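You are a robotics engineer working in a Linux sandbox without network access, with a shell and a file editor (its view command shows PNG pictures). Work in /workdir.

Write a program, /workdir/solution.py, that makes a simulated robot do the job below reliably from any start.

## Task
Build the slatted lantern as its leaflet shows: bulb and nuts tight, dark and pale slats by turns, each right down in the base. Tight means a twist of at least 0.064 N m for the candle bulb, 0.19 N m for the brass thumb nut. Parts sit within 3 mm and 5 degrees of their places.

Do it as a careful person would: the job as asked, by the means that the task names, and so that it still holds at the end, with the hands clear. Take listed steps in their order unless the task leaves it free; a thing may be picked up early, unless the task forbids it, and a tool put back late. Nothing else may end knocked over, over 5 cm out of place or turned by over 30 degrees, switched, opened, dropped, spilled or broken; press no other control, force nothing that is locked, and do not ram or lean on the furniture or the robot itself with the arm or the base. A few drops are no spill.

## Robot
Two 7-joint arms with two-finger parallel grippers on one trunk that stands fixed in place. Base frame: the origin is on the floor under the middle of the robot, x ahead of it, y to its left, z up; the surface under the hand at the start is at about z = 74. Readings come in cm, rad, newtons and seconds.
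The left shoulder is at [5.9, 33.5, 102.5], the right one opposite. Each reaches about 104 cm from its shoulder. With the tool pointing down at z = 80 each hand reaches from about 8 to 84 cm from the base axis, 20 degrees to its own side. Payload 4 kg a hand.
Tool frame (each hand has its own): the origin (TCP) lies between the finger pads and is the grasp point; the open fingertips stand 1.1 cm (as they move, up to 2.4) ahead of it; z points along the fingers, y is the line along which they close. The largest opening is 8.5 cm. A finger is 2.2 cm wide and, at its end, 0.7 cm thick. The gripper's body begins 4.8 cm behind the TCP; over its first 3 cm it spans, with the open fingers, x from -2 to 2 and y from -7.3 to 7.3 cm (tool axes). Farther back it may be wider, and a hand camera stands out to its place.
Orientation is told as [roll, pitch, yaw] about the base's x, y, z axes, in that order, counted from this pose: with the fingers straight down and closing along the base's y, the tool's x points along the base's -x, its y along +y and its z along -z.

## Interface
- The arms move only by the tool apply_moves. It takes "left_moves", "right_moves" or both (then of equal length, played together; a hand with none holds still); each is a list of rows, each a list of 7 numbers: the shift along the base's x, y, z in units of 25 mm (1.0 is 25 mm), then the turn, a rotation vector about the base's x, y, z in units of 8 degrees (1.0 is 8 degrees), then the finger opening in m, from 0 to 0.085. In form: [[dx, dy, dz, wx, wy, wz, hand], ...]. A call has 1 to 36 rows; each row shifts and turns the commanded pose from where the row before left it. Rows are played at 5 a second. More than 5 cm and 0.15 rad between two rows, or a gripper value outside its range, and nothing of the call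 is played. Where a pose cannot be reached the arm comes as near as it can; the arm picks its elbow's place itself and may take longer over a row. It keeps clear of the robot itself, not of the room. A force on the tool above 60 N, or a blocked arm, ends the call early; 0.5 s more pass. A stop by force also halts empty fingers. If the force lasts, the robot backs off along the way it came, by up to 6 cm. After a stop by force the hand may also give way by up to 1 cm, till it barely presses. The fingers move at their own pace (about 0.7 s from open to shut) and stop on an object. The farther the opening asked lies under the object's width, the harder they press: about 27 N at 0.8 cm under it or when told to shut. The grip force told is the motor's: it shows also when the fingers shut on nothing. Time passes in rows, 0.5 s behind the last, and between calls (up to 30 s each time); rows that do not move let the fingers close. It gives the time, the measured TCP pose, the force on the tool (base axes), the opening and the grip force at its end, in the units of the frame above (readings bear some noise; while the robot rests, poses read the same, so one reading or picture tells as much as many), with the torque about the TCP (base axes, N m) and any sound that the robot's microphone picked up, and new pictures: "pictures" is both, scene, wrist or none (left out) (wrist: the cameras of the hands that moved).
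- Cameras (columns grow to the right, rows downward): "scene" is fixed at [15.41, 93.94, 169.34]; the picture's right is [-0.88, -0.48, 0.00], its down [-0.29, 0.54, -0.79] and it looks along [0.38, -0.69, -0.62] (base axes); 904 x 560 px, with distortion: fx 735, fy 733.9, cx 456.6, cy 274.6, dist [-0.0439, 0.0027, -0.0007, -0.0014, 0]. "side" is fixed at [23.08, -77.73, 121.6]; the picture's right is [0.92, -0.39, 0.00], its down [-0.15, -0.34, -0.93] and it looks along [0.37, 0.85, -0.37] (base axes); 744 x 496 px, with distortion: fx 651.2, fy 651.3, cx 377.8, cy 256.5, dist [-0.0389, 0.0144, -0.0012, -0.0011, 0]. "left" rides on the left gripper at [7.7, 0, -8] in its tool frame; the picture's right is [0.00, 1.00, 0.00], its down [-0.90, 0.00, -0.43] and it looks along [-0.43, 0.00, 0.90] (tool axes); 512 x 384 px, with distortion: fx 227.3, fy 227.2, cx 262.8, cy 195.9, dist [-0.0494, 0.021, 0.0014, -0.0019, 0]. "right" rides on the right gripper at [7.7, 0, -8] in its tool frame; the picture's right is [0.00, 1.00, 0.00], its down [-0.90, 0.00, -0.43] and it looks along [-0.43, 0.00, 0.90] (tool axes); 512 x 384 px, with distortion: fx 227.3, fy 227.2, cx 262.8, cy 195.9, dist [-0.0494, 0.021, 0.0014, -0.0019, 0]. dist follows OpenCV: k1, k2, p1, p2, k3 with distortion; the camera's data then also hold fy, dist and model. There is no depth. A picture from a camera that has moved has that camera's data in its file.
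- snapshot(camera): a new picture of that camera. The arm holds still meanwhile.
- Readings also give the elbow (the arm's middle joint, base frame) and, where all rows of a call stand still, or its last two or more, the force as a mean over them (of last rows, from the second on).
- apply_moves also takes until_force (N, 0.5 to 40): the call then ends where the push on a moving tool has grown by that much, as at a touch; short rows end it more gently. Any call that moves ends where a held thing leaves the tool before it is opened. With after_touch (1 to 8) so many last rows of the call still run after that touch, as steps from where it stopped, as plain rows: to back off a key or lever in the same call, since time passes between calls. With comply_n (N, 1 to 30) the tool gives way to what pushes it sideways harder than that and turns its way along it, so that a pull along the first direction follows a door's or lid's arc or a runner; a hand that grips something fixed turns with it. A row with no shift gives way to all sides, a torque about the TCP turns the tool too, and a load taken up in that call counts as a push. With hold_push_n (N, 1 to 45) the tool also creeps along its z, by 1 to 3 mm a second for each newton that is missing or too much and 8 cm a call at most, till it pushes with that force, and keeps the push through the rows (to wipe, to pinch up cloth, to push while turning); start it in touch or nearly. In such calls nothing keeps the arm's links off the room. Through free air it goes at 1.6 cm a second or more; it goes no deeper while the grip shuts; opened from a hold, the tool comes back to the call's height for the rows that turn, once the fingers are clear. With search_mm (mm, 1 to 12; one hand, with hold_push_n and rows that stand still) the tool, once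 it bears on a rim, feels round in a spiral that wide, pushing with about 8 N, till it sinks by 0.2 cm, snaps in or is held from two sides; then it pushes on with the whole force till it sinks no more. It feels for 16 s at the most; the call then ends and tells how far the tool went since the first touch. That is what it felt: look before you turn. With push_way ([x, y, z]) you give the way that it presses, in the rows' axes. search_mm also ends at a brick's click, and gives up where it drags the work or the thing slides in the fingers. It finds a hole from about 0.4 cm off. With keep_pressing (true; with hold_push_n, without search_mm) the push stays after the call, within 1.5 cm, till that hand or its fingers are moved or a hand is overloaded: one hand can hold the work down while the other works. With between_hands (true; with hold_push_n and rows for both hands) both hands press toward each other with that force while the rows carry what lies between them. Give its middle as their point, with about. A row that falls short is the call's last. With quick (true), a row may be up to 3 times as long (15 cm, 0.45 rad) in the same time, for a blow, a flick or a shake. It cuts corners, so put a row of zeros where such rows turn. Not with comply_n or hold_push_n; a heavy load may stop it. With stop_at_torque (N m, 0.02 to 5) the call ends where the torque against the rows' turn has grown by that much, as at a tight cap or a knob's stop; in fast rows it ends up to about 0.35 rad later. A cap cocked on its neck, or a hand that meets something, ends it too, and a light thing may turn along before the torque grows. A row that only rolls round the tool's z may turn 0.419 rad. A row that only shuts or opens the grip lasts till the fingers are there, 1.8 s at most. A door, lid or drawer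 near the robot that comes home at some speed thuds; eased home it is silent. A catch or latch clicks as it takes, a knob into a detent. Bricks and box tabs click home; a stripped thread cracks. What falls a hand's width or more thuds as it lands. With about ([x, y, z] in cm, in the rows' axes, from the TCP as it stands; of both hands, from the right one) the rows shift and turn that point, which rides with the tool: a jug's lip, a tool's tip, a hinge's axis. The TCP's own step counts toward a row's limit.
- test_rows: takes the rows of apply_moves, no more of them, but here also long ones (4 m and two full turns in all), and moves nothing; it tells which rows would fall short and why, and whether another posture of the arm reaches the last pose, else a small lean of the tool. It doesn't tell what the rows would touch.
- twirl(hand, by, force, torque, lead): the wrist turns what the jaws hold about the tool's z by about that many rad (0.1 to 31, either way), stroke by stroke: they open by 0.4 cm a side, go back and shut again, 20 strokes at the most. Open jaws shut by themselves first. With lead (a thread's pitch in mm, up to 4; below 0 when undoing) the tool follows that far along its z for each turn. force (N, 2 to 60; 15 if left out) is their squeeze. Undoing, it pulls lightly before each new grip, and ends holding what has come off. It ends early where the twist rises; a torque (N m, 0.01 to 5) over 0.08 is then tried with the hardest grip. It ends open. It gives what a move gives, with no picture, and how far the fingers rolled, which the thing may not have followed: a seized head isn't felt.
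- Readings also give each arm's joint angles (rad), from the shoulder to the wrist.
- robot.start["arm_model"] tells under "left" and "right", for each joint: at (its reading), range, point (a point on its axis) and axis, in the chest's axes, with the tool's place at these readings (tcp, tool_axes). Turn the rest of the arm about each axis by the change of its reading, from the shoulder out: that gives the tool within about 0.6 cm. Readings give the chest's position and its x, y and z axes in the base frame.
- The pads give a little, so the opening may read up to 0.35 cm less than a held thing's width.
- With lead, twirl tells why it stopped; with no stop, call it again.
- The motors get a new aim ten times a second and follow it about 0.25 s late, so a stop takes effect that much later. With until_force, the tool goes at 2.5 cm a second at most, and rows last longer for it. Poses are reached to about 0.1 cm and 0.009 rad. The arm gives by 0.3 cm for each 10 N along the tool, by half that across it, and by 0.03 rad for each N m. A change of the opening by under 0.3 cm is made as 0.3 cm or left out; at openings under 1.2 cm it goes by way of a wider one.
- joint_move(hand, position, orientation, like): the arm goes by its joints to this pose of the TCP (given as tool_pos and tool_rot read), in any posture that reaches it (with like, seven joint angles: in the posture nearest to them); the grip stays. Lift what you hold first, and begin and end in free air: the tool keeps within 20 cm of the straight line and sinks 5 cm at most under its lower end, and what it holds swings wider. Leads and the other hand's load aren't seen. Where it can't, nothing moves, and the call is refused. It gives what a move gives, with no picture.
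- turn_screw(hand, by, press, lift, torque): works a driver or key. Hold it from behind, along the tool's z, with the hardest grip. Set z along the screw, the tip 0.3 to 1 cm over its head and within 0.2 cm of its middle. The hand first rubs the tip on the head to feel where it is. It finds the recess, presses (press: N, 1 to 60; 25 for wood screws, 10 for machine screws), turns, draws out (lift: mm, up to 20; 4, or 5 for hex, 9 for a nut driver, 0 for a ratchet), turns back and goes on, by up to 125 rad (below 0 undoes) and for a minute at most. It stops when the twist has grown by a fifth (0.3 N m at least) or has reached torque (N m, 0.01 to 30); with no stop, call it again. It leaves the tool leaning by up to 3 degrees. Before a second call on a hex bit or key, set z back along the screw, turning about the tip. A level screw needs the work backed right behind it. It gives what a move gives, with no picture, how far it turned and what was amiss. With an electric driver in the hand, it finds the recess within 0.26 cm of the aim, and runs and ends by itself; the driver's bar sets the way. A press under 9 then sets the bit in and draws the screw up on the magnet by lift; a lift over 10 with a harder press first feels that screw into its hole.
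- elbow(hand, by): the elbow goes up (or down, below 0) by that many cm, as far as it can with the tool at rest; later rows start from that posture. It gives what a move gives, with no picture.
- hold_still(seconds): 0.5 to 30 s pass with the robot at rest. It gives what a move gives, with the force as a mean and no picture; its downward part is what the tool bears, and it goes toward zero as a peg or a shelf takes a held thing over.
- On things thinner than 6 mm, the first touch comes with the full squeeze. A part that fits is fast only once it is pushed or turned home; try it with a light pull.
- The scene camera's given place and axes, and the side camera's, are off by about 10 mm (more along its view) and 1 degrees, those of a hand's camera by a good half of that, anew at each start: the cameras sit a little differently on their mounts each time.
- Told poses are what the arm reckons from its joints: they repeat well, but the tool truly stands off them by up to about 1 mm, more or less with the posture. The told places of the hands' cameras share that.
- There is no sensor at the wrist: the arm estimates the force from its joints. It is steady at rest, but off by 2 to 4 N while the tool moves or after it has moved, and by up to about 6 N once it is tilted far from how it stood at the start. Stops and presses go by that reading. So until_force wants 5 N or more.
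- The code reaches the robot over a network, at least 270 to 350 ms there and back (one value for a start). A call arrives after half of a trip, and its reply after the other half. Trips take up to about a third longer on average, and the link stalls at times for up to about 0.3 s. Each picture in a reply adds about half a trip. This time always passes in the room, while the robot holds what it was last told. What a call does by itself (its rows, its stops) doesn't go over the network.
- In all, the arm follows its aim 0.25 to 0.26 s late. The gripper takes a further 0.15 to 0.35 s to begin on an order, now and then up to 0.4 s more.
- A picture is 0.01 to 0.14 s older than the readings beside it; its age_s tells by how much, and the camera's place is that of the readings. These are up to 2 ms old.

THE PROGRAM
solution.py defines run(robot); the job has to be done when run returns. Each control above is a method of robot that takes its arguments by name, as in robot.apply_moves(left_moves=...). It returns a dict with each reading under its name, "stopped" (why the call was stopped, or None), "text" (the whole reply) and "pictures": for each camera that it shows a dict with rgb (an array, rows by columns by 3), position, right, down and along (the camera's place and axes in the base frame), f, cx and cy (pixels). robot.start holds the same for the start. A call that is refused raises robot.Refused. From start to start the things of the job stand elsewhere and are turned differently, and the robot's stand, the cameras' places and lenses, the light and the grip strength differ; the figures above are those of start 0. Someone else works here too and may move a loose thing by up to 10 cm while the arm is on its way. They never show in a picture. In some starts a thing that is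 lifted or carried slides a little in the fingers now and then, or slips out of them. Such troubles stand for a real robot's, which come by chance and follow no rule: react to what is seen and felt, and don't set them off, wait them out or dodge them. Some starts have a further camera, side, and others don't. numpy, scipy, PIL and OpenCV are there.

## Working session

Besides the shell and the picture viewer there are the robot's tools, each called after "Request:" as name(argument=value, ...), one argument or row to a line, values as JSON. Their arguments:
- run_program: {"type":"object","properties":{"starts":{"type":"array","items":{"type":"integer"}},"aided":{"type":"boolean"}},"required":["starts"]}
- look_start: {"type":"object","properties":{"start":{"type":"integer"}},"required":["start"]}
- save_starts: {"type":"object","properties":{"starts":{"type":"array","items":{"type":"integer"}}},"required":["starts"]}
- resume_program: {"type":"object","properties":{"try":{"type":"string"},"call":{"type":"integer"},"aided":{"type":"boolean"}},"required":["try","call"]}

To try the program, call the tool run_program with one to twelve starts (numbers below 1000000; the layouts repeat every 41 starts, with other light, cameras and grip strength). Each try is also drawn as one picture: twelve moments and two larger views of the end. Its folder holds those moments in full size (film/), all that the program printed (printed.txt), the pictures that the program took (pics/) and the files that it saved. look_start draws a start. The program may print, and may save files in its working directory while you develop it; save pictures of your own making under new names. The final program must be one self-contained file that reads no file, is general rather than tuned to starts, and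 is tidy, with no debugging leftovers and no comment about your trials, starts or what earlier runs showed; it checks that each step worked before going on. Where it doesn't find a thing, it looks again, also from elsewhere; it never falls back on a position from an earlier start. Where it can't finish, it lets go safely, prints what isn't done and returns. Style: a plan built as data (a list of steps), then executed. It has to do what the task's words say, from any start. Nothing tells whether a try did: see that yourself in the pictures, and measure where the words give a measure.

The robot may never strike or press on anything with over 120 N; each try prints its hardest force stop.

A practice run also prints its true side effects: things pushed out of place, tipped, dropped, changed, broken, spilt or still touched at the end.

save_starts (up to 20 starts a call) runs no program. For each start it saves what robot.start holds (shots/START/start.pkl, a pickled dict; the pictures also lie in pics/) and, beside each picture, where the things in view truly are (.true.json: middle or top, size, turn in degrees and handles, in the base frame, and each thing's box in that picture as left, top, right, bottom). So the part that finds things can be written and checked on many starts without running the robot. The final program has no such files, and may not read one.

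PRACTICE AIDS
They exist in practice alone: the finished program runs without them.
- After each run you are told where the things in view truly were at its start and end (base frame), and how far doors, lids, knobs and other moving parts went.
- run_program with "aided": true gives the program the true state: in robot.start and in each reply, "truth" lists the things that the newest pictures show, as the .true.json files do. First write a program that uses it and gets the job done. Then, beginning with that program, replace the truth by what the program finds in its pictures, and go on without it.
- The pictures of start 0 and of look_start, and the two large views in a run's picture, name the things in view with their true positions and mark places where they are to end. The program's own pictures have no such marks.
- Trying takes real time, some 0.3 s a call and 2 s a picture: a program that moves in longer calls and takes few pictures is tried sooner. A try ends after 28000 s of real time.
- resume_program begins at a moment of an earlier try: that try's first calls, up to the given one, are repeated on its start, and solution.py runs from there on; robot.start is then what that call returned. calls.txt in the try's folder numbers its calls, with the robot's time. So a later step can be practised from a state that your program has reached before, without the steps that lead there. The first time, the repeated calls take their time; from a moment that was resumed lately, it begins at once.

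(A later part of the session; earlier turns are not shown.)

View /workdir/v/a.png

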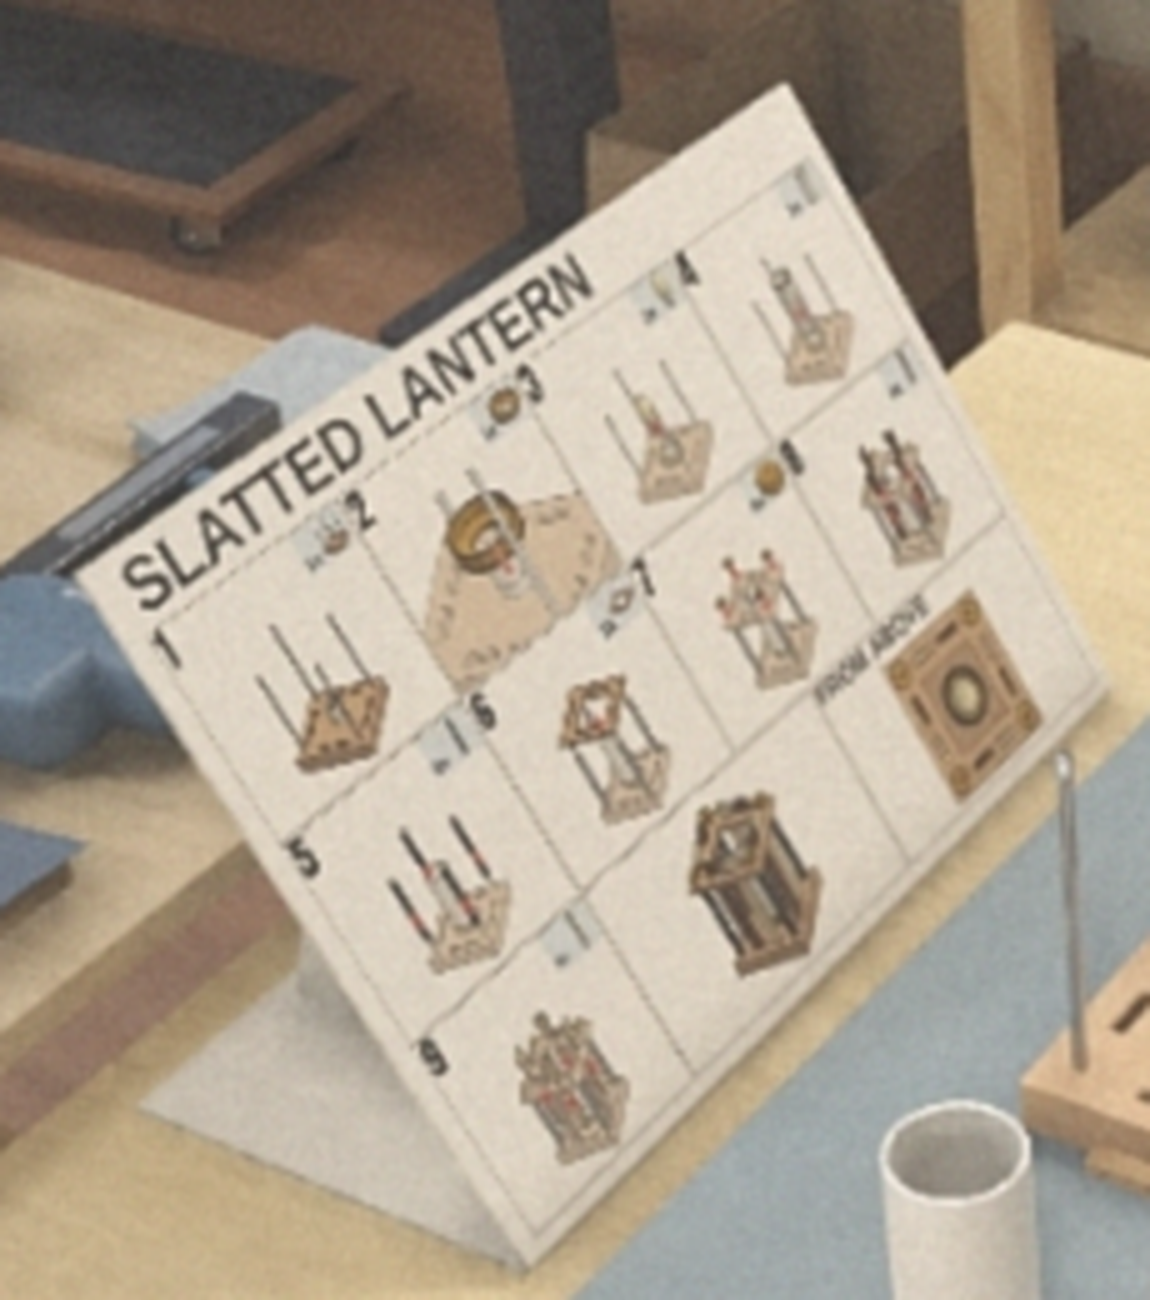

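View /workdir/v/b.png

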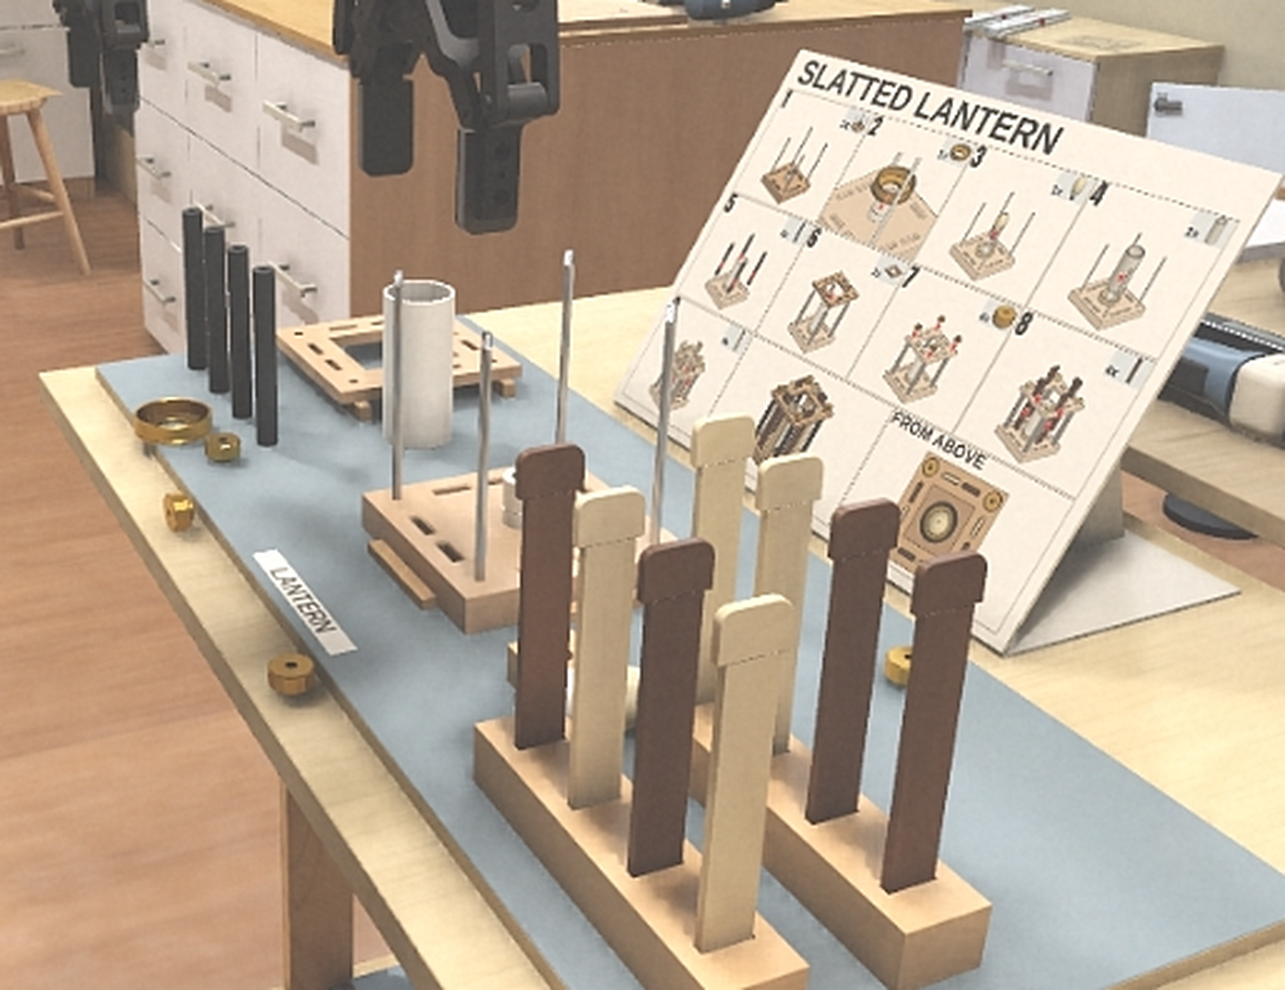

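```bash
cd /workdir; python3 - <<'E'
import json,glob,pickle
from PIL import Image
for s in range(40):
    th={}
    for f in glob.glob(f'/workdir/shots/{s}/pics/*.true.json'):
        for t in json.load(open(f))['things']:
            th[(t['name'],tuple(t['centre']))]=t
    o=[]
    seen=set()
    for k in sorted(th):
        t=th[k]
        if t['name'] in seen: continue
        seen.add(t['name'])
        o.append(f"{t['name'].split()[-1]} {t['centre']} y{t['yaw']:.0f} t{t['tilt']}")
    print(s,' | '.join(o))
for b in range(0,40,12):
    W=Image.new('RGB',(3*600,4*400))
    for i in range(12):
        if b+i>=40: break
        im=Image.open(f'shots/{b+i}/pics/000_side.png').resize((600,400),Image.LANCZOS)
        W.paste(im,((i%3)*600,(i//3)*400))
    W.save(f'v/side{b}.png')
E
```

```text
0 collar [53.0, 28.4, 75.9] y-81 t0 | bulb [61.2, -17.3, 77.0] y-4 t98 | sleeve [58.5, 23.5, 81.7] y-90 t0 | slat [56.0, -31.3, 84.4] y0 t1 | shade [68.9, 20.5, 80.7] y-166 t0 | slat [56.0, -36.3, 84.4] y0 t1 | frame [72.5, 33.0, 76.9] y-90 t0
1 collar [51.3, 28.5, 75.9] y101 t0 | bulb [64.4, -17.2, 77.0] y17 t98 | sleeve [58.5, 23.5, 81.7] y-90 t0 | slat [56.0, -31.3, 84.4] y0 t1 | shade [65.5, 20.3, 80.7] y101 t0 | slat [56.0, -36.3, 84.4] y0 t1 | frame [72.5, 33.0, 76.9] y-90 t0
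2 collar [51.8, 38.6, 75.9] y6 t0 | bulb [65.7, -10.8, 77.0] y173 t98 | sleeve [58.5, 28.5, 81.7] y-90 t0 | slat [56.0, -26.3, 84.4] y0 t1 | shade [58.3, 18.8, 80.7] y-147 t0 | slat [56.0, -31.3, 84.4] y0 t1 | frame [72.5, 38.0, 76.9] y-90 t0
3 collar [76.0, 17.0, 75.9] y-90 t0 | bulb [66.2, -14.3, 77.0] y-62 t98 | sleeve [58.5, 23.5, 81.7] y-90 t0 | slat [56.0, -31.3, 84.4] y0 t1 | shade [66.5, 18.3, 80.7] y-47 t0 | slat [56.0, -36.3, 84.4] y0 t1 | frame [72.5, 33.0, 76.9] y-90 t0
4 collar [76.0, 17.0, 75.9] y-90 t0 | bulb [61.5, -13.5, 79.8] y-90 t0 | sleeve [58.5, 23.5, 81.7] y-90 t0 | slat [56.0, -31.3, 84.4] y0 t1 | shade [65.0, 20.7, 80.7] y115 t0 | slat [56.0, -36.3, 84.4] y0 t1 | frame [72.5, 33.0, 76.9] y-90 t0
5 collar [52.0, 36.1, 75.9] y-2 t0 | bulb [61.5, -8.5, 79.8] y-90 t0 | sleeve [58.5, 28.5, 81.7] y-90 t0 | slat [56.0, -26.3, 84.4] y0 t1 | shade [75.9, 22.9, 80.7] y-61 t0 | slat [56.0, -31.3, 84.4] y0 t1 | frame [72.5, 38.0, 76.9] y-90 t0
6 collar [50.5, 33.5, 75.8] y54 t23 | bulb [61.5, -13.5, 79.8] y-90 t0 | sleeve [58.5, 23.5, 81.7] y-90 t0 | slat [56.0, -31.3, 84.4] y0 t1 | shade [76.4, 19.2, 80.7] y120 t0 | slat [56.0, -36.3, 84.4] y0 t1 | frame [72.5, 33.0, 76.9] y-90 t0
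7 collar [76.0, 17.0, 75.9] y-90 t0 | bulb [59.2, -9.4, 77.0] y-176 t98 | sleeve [58.5, 23.5, 81.7] y-90 t0 | slat [56.0, -31.3, 84.4] y0 t1 | shade [68.3, 16.8, 80.7] y-25 t0 | slat [56.0, -36.3, 84.4] y0 t1 | frame [72.5, 33.0, 76.9] y-90 t0
8 collar [71.7, 19.6, 75.9] y-10 t0 | bulb [65.5, -14.3, 77.0] y95 t98 | sleeve [58.5, 23.5, 81.7] y-90 t0 | slat [56.0, -31.3, 84.4] y0 t1 | shade [51.5, 35.5, 80.7] y33 t0 | slat [56.0, -36.3, 84.4] y0 t1 | frame [72.5, 33.0, 76.9] y-90 t0
9 collar [73.3, 16.3, 75.9] y69 t0 | bulb [61.5, -13.5, 79.8] y-90 t0 | sleeve [58.5, 23.5, 81.7] y-90 t0 | slat [56.0, -31.3, 84.4] y0 t1 | shade [62.0, 15.0, 80.7] y-173 t0 | slat [56.0, -36.3, 84.4] y0 t1 | frame [72.5, 33.0, 76.9] y-90 t0
10 collar [66.7, 8.7, 75.9] y-77 t0 | bulb [61.5, -23.5, 79.8] y-90 t0 | sleeve [58.5, 13.5, 81.7] y-90 t0 | slat [56.0, -41.3, 84.4] y0 t1 | shade [53.6, 19.8, 80.7] y-96 t0 | slat [56.0, -46.3, 84.4] y0 t1 | frame [72.5, 23.0, 76.9] y-90 t0
11 collar [76.0, 17.0, 75.9] y-90 t0 | bulb [63.0, -16.8, 79.5] y41 t0 | sleeve [58.5, 23.5, 81.7] y-90 t0 | slat [56.0, -31.3, 84.4] y0 t1 | shade [52.0, 18.6, 80.7] y131 t0 | slat [56.0, -36.3, 84.4] y0 t1 | frame [72.5, 33.0, 76.9] y-90 t0
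12 collar [70.2, 22.8, 75.9] y-145 t0 | bulb [61.5, -8.5, 79.8] y-90 t0 | sleeve [58.5, 28.5, 81.7] y-90 t0 | slat [56.0, -26.3, 84.4] y0 t1 | shade [62.5, 21.0, 80.7] y-90 t0 | slat [56.0, -31.3, 84.4] y0 t1 | frame [72.5, 38.0, 76.9] y-90 t0
13 collar [71.7, 30.1, 75.9] y-98 t0 | bulb [61.5, -3.5, 79.8] y-90 t0 | sleeve [58.5, 33.5, 81.7] y-90 t0 | slat [56.0, -21.3, 84.4] y0 t1 | shade [53.4, 43.2, 80.7] y168 t0 | slat [56.0, -26.3, 84.4] y0 t1 | frame [72.5, 43.0, 76.9] y-90 t0
14 collar [76.0, 17.0, 75.9] y-90 t0 | bulb [65.4, -14.2, 77.0] y88 t98 | sleeve [58.5, 23.5, 81.7] y-90 t0 | slat [56.0, -31.3, 84.4] y0 t1 | shade [68.0, 18.0, 80.7] y-10 t0 | slat [56.0, -36.3, 84.4] y0 t1 | frame [72.5, 33.0, 76.9] y-90 t0
15 collar [72.9, 19.2, 75.9] y87 t0 | bulb [61.5, -13.5, 79.8] y-90 t0 | sleeve [58.5, 23.5, 81.7] y-90 t0 | slat [56.0, -31.3, 84.4] y0 t1 | shade [51.9, 13.7, 80.7] y-4 t0 | slat [56.0, -36.3, 84.4] y0 t1 | frame [72.5, 33.0, 76.9] y-90 t0
16 collar [75.7, 24.9, 75.9] y93 t0 | bulb [64.9, -11.5, 79.5] y-115 t0 | sleeve [58.5, 28.5, 81.7] y-90 t0 | slat [56.0, -26.3, 84.4] y0 t1 | shade [52.7, 33.3, 80.7] y164 t0 | slat [56.0, -31.3, 84.4] y0 t1 | frame [72.5, 38.0, 76.9] y-90 t0
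17 collar [70.4, 16.7, 75.9] y-121 t0 | bulb [61.5, -13.5, 79.8] y-90 t0 | sleeve [58.5, 23.5, 81.7] y-90 t0 | slat [56.0, -31.3, 84.4] y0 t1 | shade [51.3, 24.8, 80.7] y-86 t0 | slat [56.0, -36.3, 84.4] y0 t1 | frame [72.5, 33.0, 76.9] y-90 t0
18 collar [76.0, 17.0, 75.9] y-90 t0 | bulb [63.1, -16.8, 79.5] y156 t0 | sleeve [58.5, 23.5, 81.7] y-90 t0 | slat [56.0, -31.3, 84.4] y0 t1 | shade [68.6, 20.9, 80.7] y18 t0 | slat [56.0, -36.3, 84.4] y0 t1 | frame [72.5, 33.0, 76.9] y-90 t0
19 collar [74.9, 20.0, 75.9] y154 t0 | bulb [59.7, -8.1, 78.4] y12 t47 | sleeve [58.5, 23.5, 81.7] y-90 t0 | slat [56.0, -31.3, 84.4] y0 t1 | shade [65.8, 19.4, 80.7] y94 t0 | slat [56.0, -36.3, 84.4] y0 t1 | frame [72.5, 33.0, 76.9] y-90 t0
20 collar [75.7, 15.1, 75.9] y3 t0 | bulb [61.5, -13.5, 79.8] y-90 t0 | sleeve [58.5, 23.5, 81.7] y-90 t0 | slat [56.0, -31.3, 84.4] y0 t1 | shade [67.7, 16.1, 80.7] y-67 t0 | slat [56.0, -36.3, 84.4] y0 t1 | frame [72.5, 33.0, 76.9] y-90 t0
21 collar [76.0, 12.0, 75.9] y-90 t0 | bulb [61.5, -18.5, 79.8] y-90 t0 | sleeve [58.5, 18.5, 81.7] y-90 t0 | slat [56.0, -36.3, 84.4] y0 t1 | shade [67.5, 15.1, 80.7] y136 t0 | slat [56.0, -41.3, 84.4] y0 t1 | frame [72.5, 28.0, 76.9] y-90 t0
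22 collar [70.7, 27.4, 75.9] y49 t0 | bulb [52.4, -1.4, 76.9] y89 t83 | sleeve [58.5, 33.5, 81.7] y-90 t0 | slat [56.0, -21.5, 84.4] y0 t0 | shade [62.5, 26.0, 80.7] y-90 t0 | slat [56.0, -26.5, 84.4] y0 t0 | frame [72.5, 43.0, 76.9] y-90 t0
23 collar [76.0, 17.0, 75.9] y-90 t0 | bulb [64.5, -16.7, 79.5] y9 t0 | sleeve [58.5, 23.5, 81.7] y-90 t0 | slat [56.0, -31.3, 84.4] y0 t1 | shade [52.2, 24.8, 80.7] y171 t0 | slat [56.0, -36.3, 84.4] y0 t1 | frame [72.5, 33.0, 76.9] y-90 t0
24 collar [73.3, 22.2, 75.9] y94 t0 | bulb [55.8, -9.2, 77.0] y166 t98 | sleeve [58.5, 28.5, 81.7] y-90 t0 | slat [56.0, -26.4, 84.4] y0 t1 | shade [52.2, 41.2, 80.7] y-169 t0 | slat [56.0, -31.4, 84.4] y0 t1 | frame [72.5, 38.0, 76.9] y-90 t0
25 collar [71.8, 14.3, 75.9] y-41 t0 | bulb [61.4, -22.0, 79.5] y-91 t0 | sleeve [58.5, 18.5, 81.7] y-90 t0 | slat [56.0, -36.3, 84.4] y0 t1 | shade [51.9, 19.0, 80.7] y-107 t0 | slat [56.0, -41.3, 84.4] y0 t1 | frame [72.5, 28.0, 76.9] y-90 t0
26 collar [73.9, 21.2, 75.9] y-145 t0 | bulb [66.5, -10.0, 77.0] y42 t98 | sleeve [58.5, 28.5, 81.7] y-90 t0 | slat [56.0, -26.3, 84.4] y0 t1 | shade [51.3, 45.8, 80.7] y132 t0 | slat [56.0, -31.3, 84.4] y0 t1 | frame [72.5, 38.0, 76.9] y-90 t0
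27 collar [69.0, 19.6, 75.9] y6 t0 | bulb [61.5, -13.5, 79.8] y-90 t0 | sleeve [58.5, 23.5, 81.7] y-90 t0 | slat [56.0, -31.3, 84.4] y0 t1 | shade [51.4, 25.7, 80.7] y97 t0 | slat [56.0, -36.3, 84.4] y0 t1 | frame [72.5, 33.0, 76.9] y-90 t0
28 collar [73.2, 15.6, 75.9] y119 t0 | bulb [61.5, -13.5, 79.8] y-90 t0 | sleeve [58.5, 23.5, 81.7] y-90 t0 | slat [56.0, -31.3, 84.4] y0 t1 | shade [52.2, 33.4, 80.7] y99 t0 | slat [56.0, -36.3, 84.4] y0 t1 | frame [72.5, 33.0, 76.9] y-90 t0
29 collar [76.0, 22.0, 75.9] y-90 t0 | bulb [64.3, -12.1, 77.0] y6 t98 | sleeve [58.5, 28.5, 81.7] y-90 t0 | slat [56.0, -26.3, 84.4] y0 t1 | shade [68.6, 23.4, 80.7] y72 t0 | slat [56.0, -31.3, 84.4] y0 t1 | frame [72.5, 38.0, 76.9] y-90 t0
30 collar [74.9, 15.9, 75.9] y93 t0 | bulb [61.5, -18.5, 79.8] y-90 t0 | sleeve [58.5, 18.5, 81.7] y-90 t0 | slat [56.0, -36.3, 84.4] y0 t1 | shade [65.6, 15.7, 80.7] y-14 t0 | slat [56.0, -41.3, 84.4] y0 t1 | frame [72.5, 28.0, 76.9] y-90 t0
31 collar [73.5, 24.4, 75.9] y56 t0 | bulb [65.4, -11.9, 77.0] y-6 t98 | sleeve [58.5, 28.5, 81.7] y-90 t0 | slat [56.0, -26.3, 84.4] y0 t1 | shade [63.5, 22.9, 80.7] y-117 t0 | slat [56.0, -31.3, 84.4] y0 t1 | frame [72.5, 38.0, 76.9] y-90 t0
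32 collar [73.1, 17.8, 75.9] y-87 t0 | bulb [61.5, -13.5, 79.8] y-90 t0 | sleeve [58.5, 23.5, 81.7] y-90 t0 | slat [56.0, -31.3, 84.4] y0 t1 | shade [62.5, 16.0, 80.7] y-90 t0 | slat [56.0, -36.3, 84.4] y0 t1 | frame [72.5, 33.0, 76.9] y-90 t0
33 collar [76.0, 7.0, 75.9] y-90 t0 | bulb [60.7, -27.2, 77.0] y144 t98 | sleeve [58.5, 13.5, 81.7] y-90 t0 | slat [56.0, -41.4, 84.4] y0 t1 | shade [65.6, 9.8, 80.7] y78 t0 | slat [56.0, -46.4, 84.4] y0 t1 | frame [72.5, 23.0, 76.9] y-90 t0
34 collar [76.0, 17.0, 75.9] y-90 t0 | bulb [65.4, -14.2, 77.0] y67 t98 | sleeve [58.5, 23.5, 81.7] y-90 t0 | slat [56.0, -31.3, 84.4] y0 t1 | shade [68.9, 16.5, 80.7] y-95 t0 | slat [56.0, -36.3, 84.4] y0 t1 | frame [72.5, 33.0, 76.9] y-90 t0
35 collar [71.2, 26.0, 75.9] y6 t0 | bulb [60.7, -7.4, 77.0] y178 t98 | sleeve [58.5, 33.5, 81.7] y-90 t0 | slat [56.0, -21.3, 84.4] y0 t1 | shade [52.0, 38.2, 80.7] y-83 t0 | slat [56.0, -26.3, 84.4] y0 t1 | frame [72.5, 43.0, 76.9] y-90 t0
36 collar [76.0, 17.0, 75.9] y-90 t0 | bulb [61.5, -13.5, 79.8] y-90 t0 | sleeve [58.5, 23.5, 81.7] y-90 t0 | slat [56.0, -31.3, 84.4] y0 t1 | shade [67.8, 18.7, 80.7] y-84 t0 | slat [56.0, -36.3, 84.4] y0 t1 | frame [72.5, 33.0, 76.9] y-90 t0
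37 collar [59.9, 22.6, 75.9] y82 t0 | bulb [61.5, -8.5, 79.8] y-90 t0 | sleeve [58.5, 28.5, 81.7] y-90 t0 | slat [56.0, -26.3, 84.4] y0 t1 | shade [66.9, 21.8, 80.7] y-91 t0 | slat [56.0, -31.3, 84.4] y0 t1 | frame [72.5, 38.0, 76.9] y-90 t0
38 collar [73.5, 15.4, 75.9] y-28 t0 | bulb [61.5, -13.5, 79.8] y-90 t0 | sleeve [58.5, 23.5, 81.7] y-90 t0 | slat [56.0, -31.3, 84.4] y0 t1 | shade [64.5, 17.9, 80.7] y-108 t0 | slat [56.0, -36.3, 84.4] y0 t1 | frame [72.5, 33.0, 76.9] y-90 t0
39 collar [76.0, 7.0, 75.9] y-90 t0 | bulb [58.8, -27.0, 77.0] y119 t98 | sleeve [58.5, 13.5, 81.7] y-90 t0 | slat [56.0, -41.3, 84.4] y0 t1 | shade [65.0, 6.7, 80.7] y-10 t0 | slat [56.0, -46.3, 84.4] y0 t1 | frame [72.5, 23.0, 76.9] y-90 t0
```

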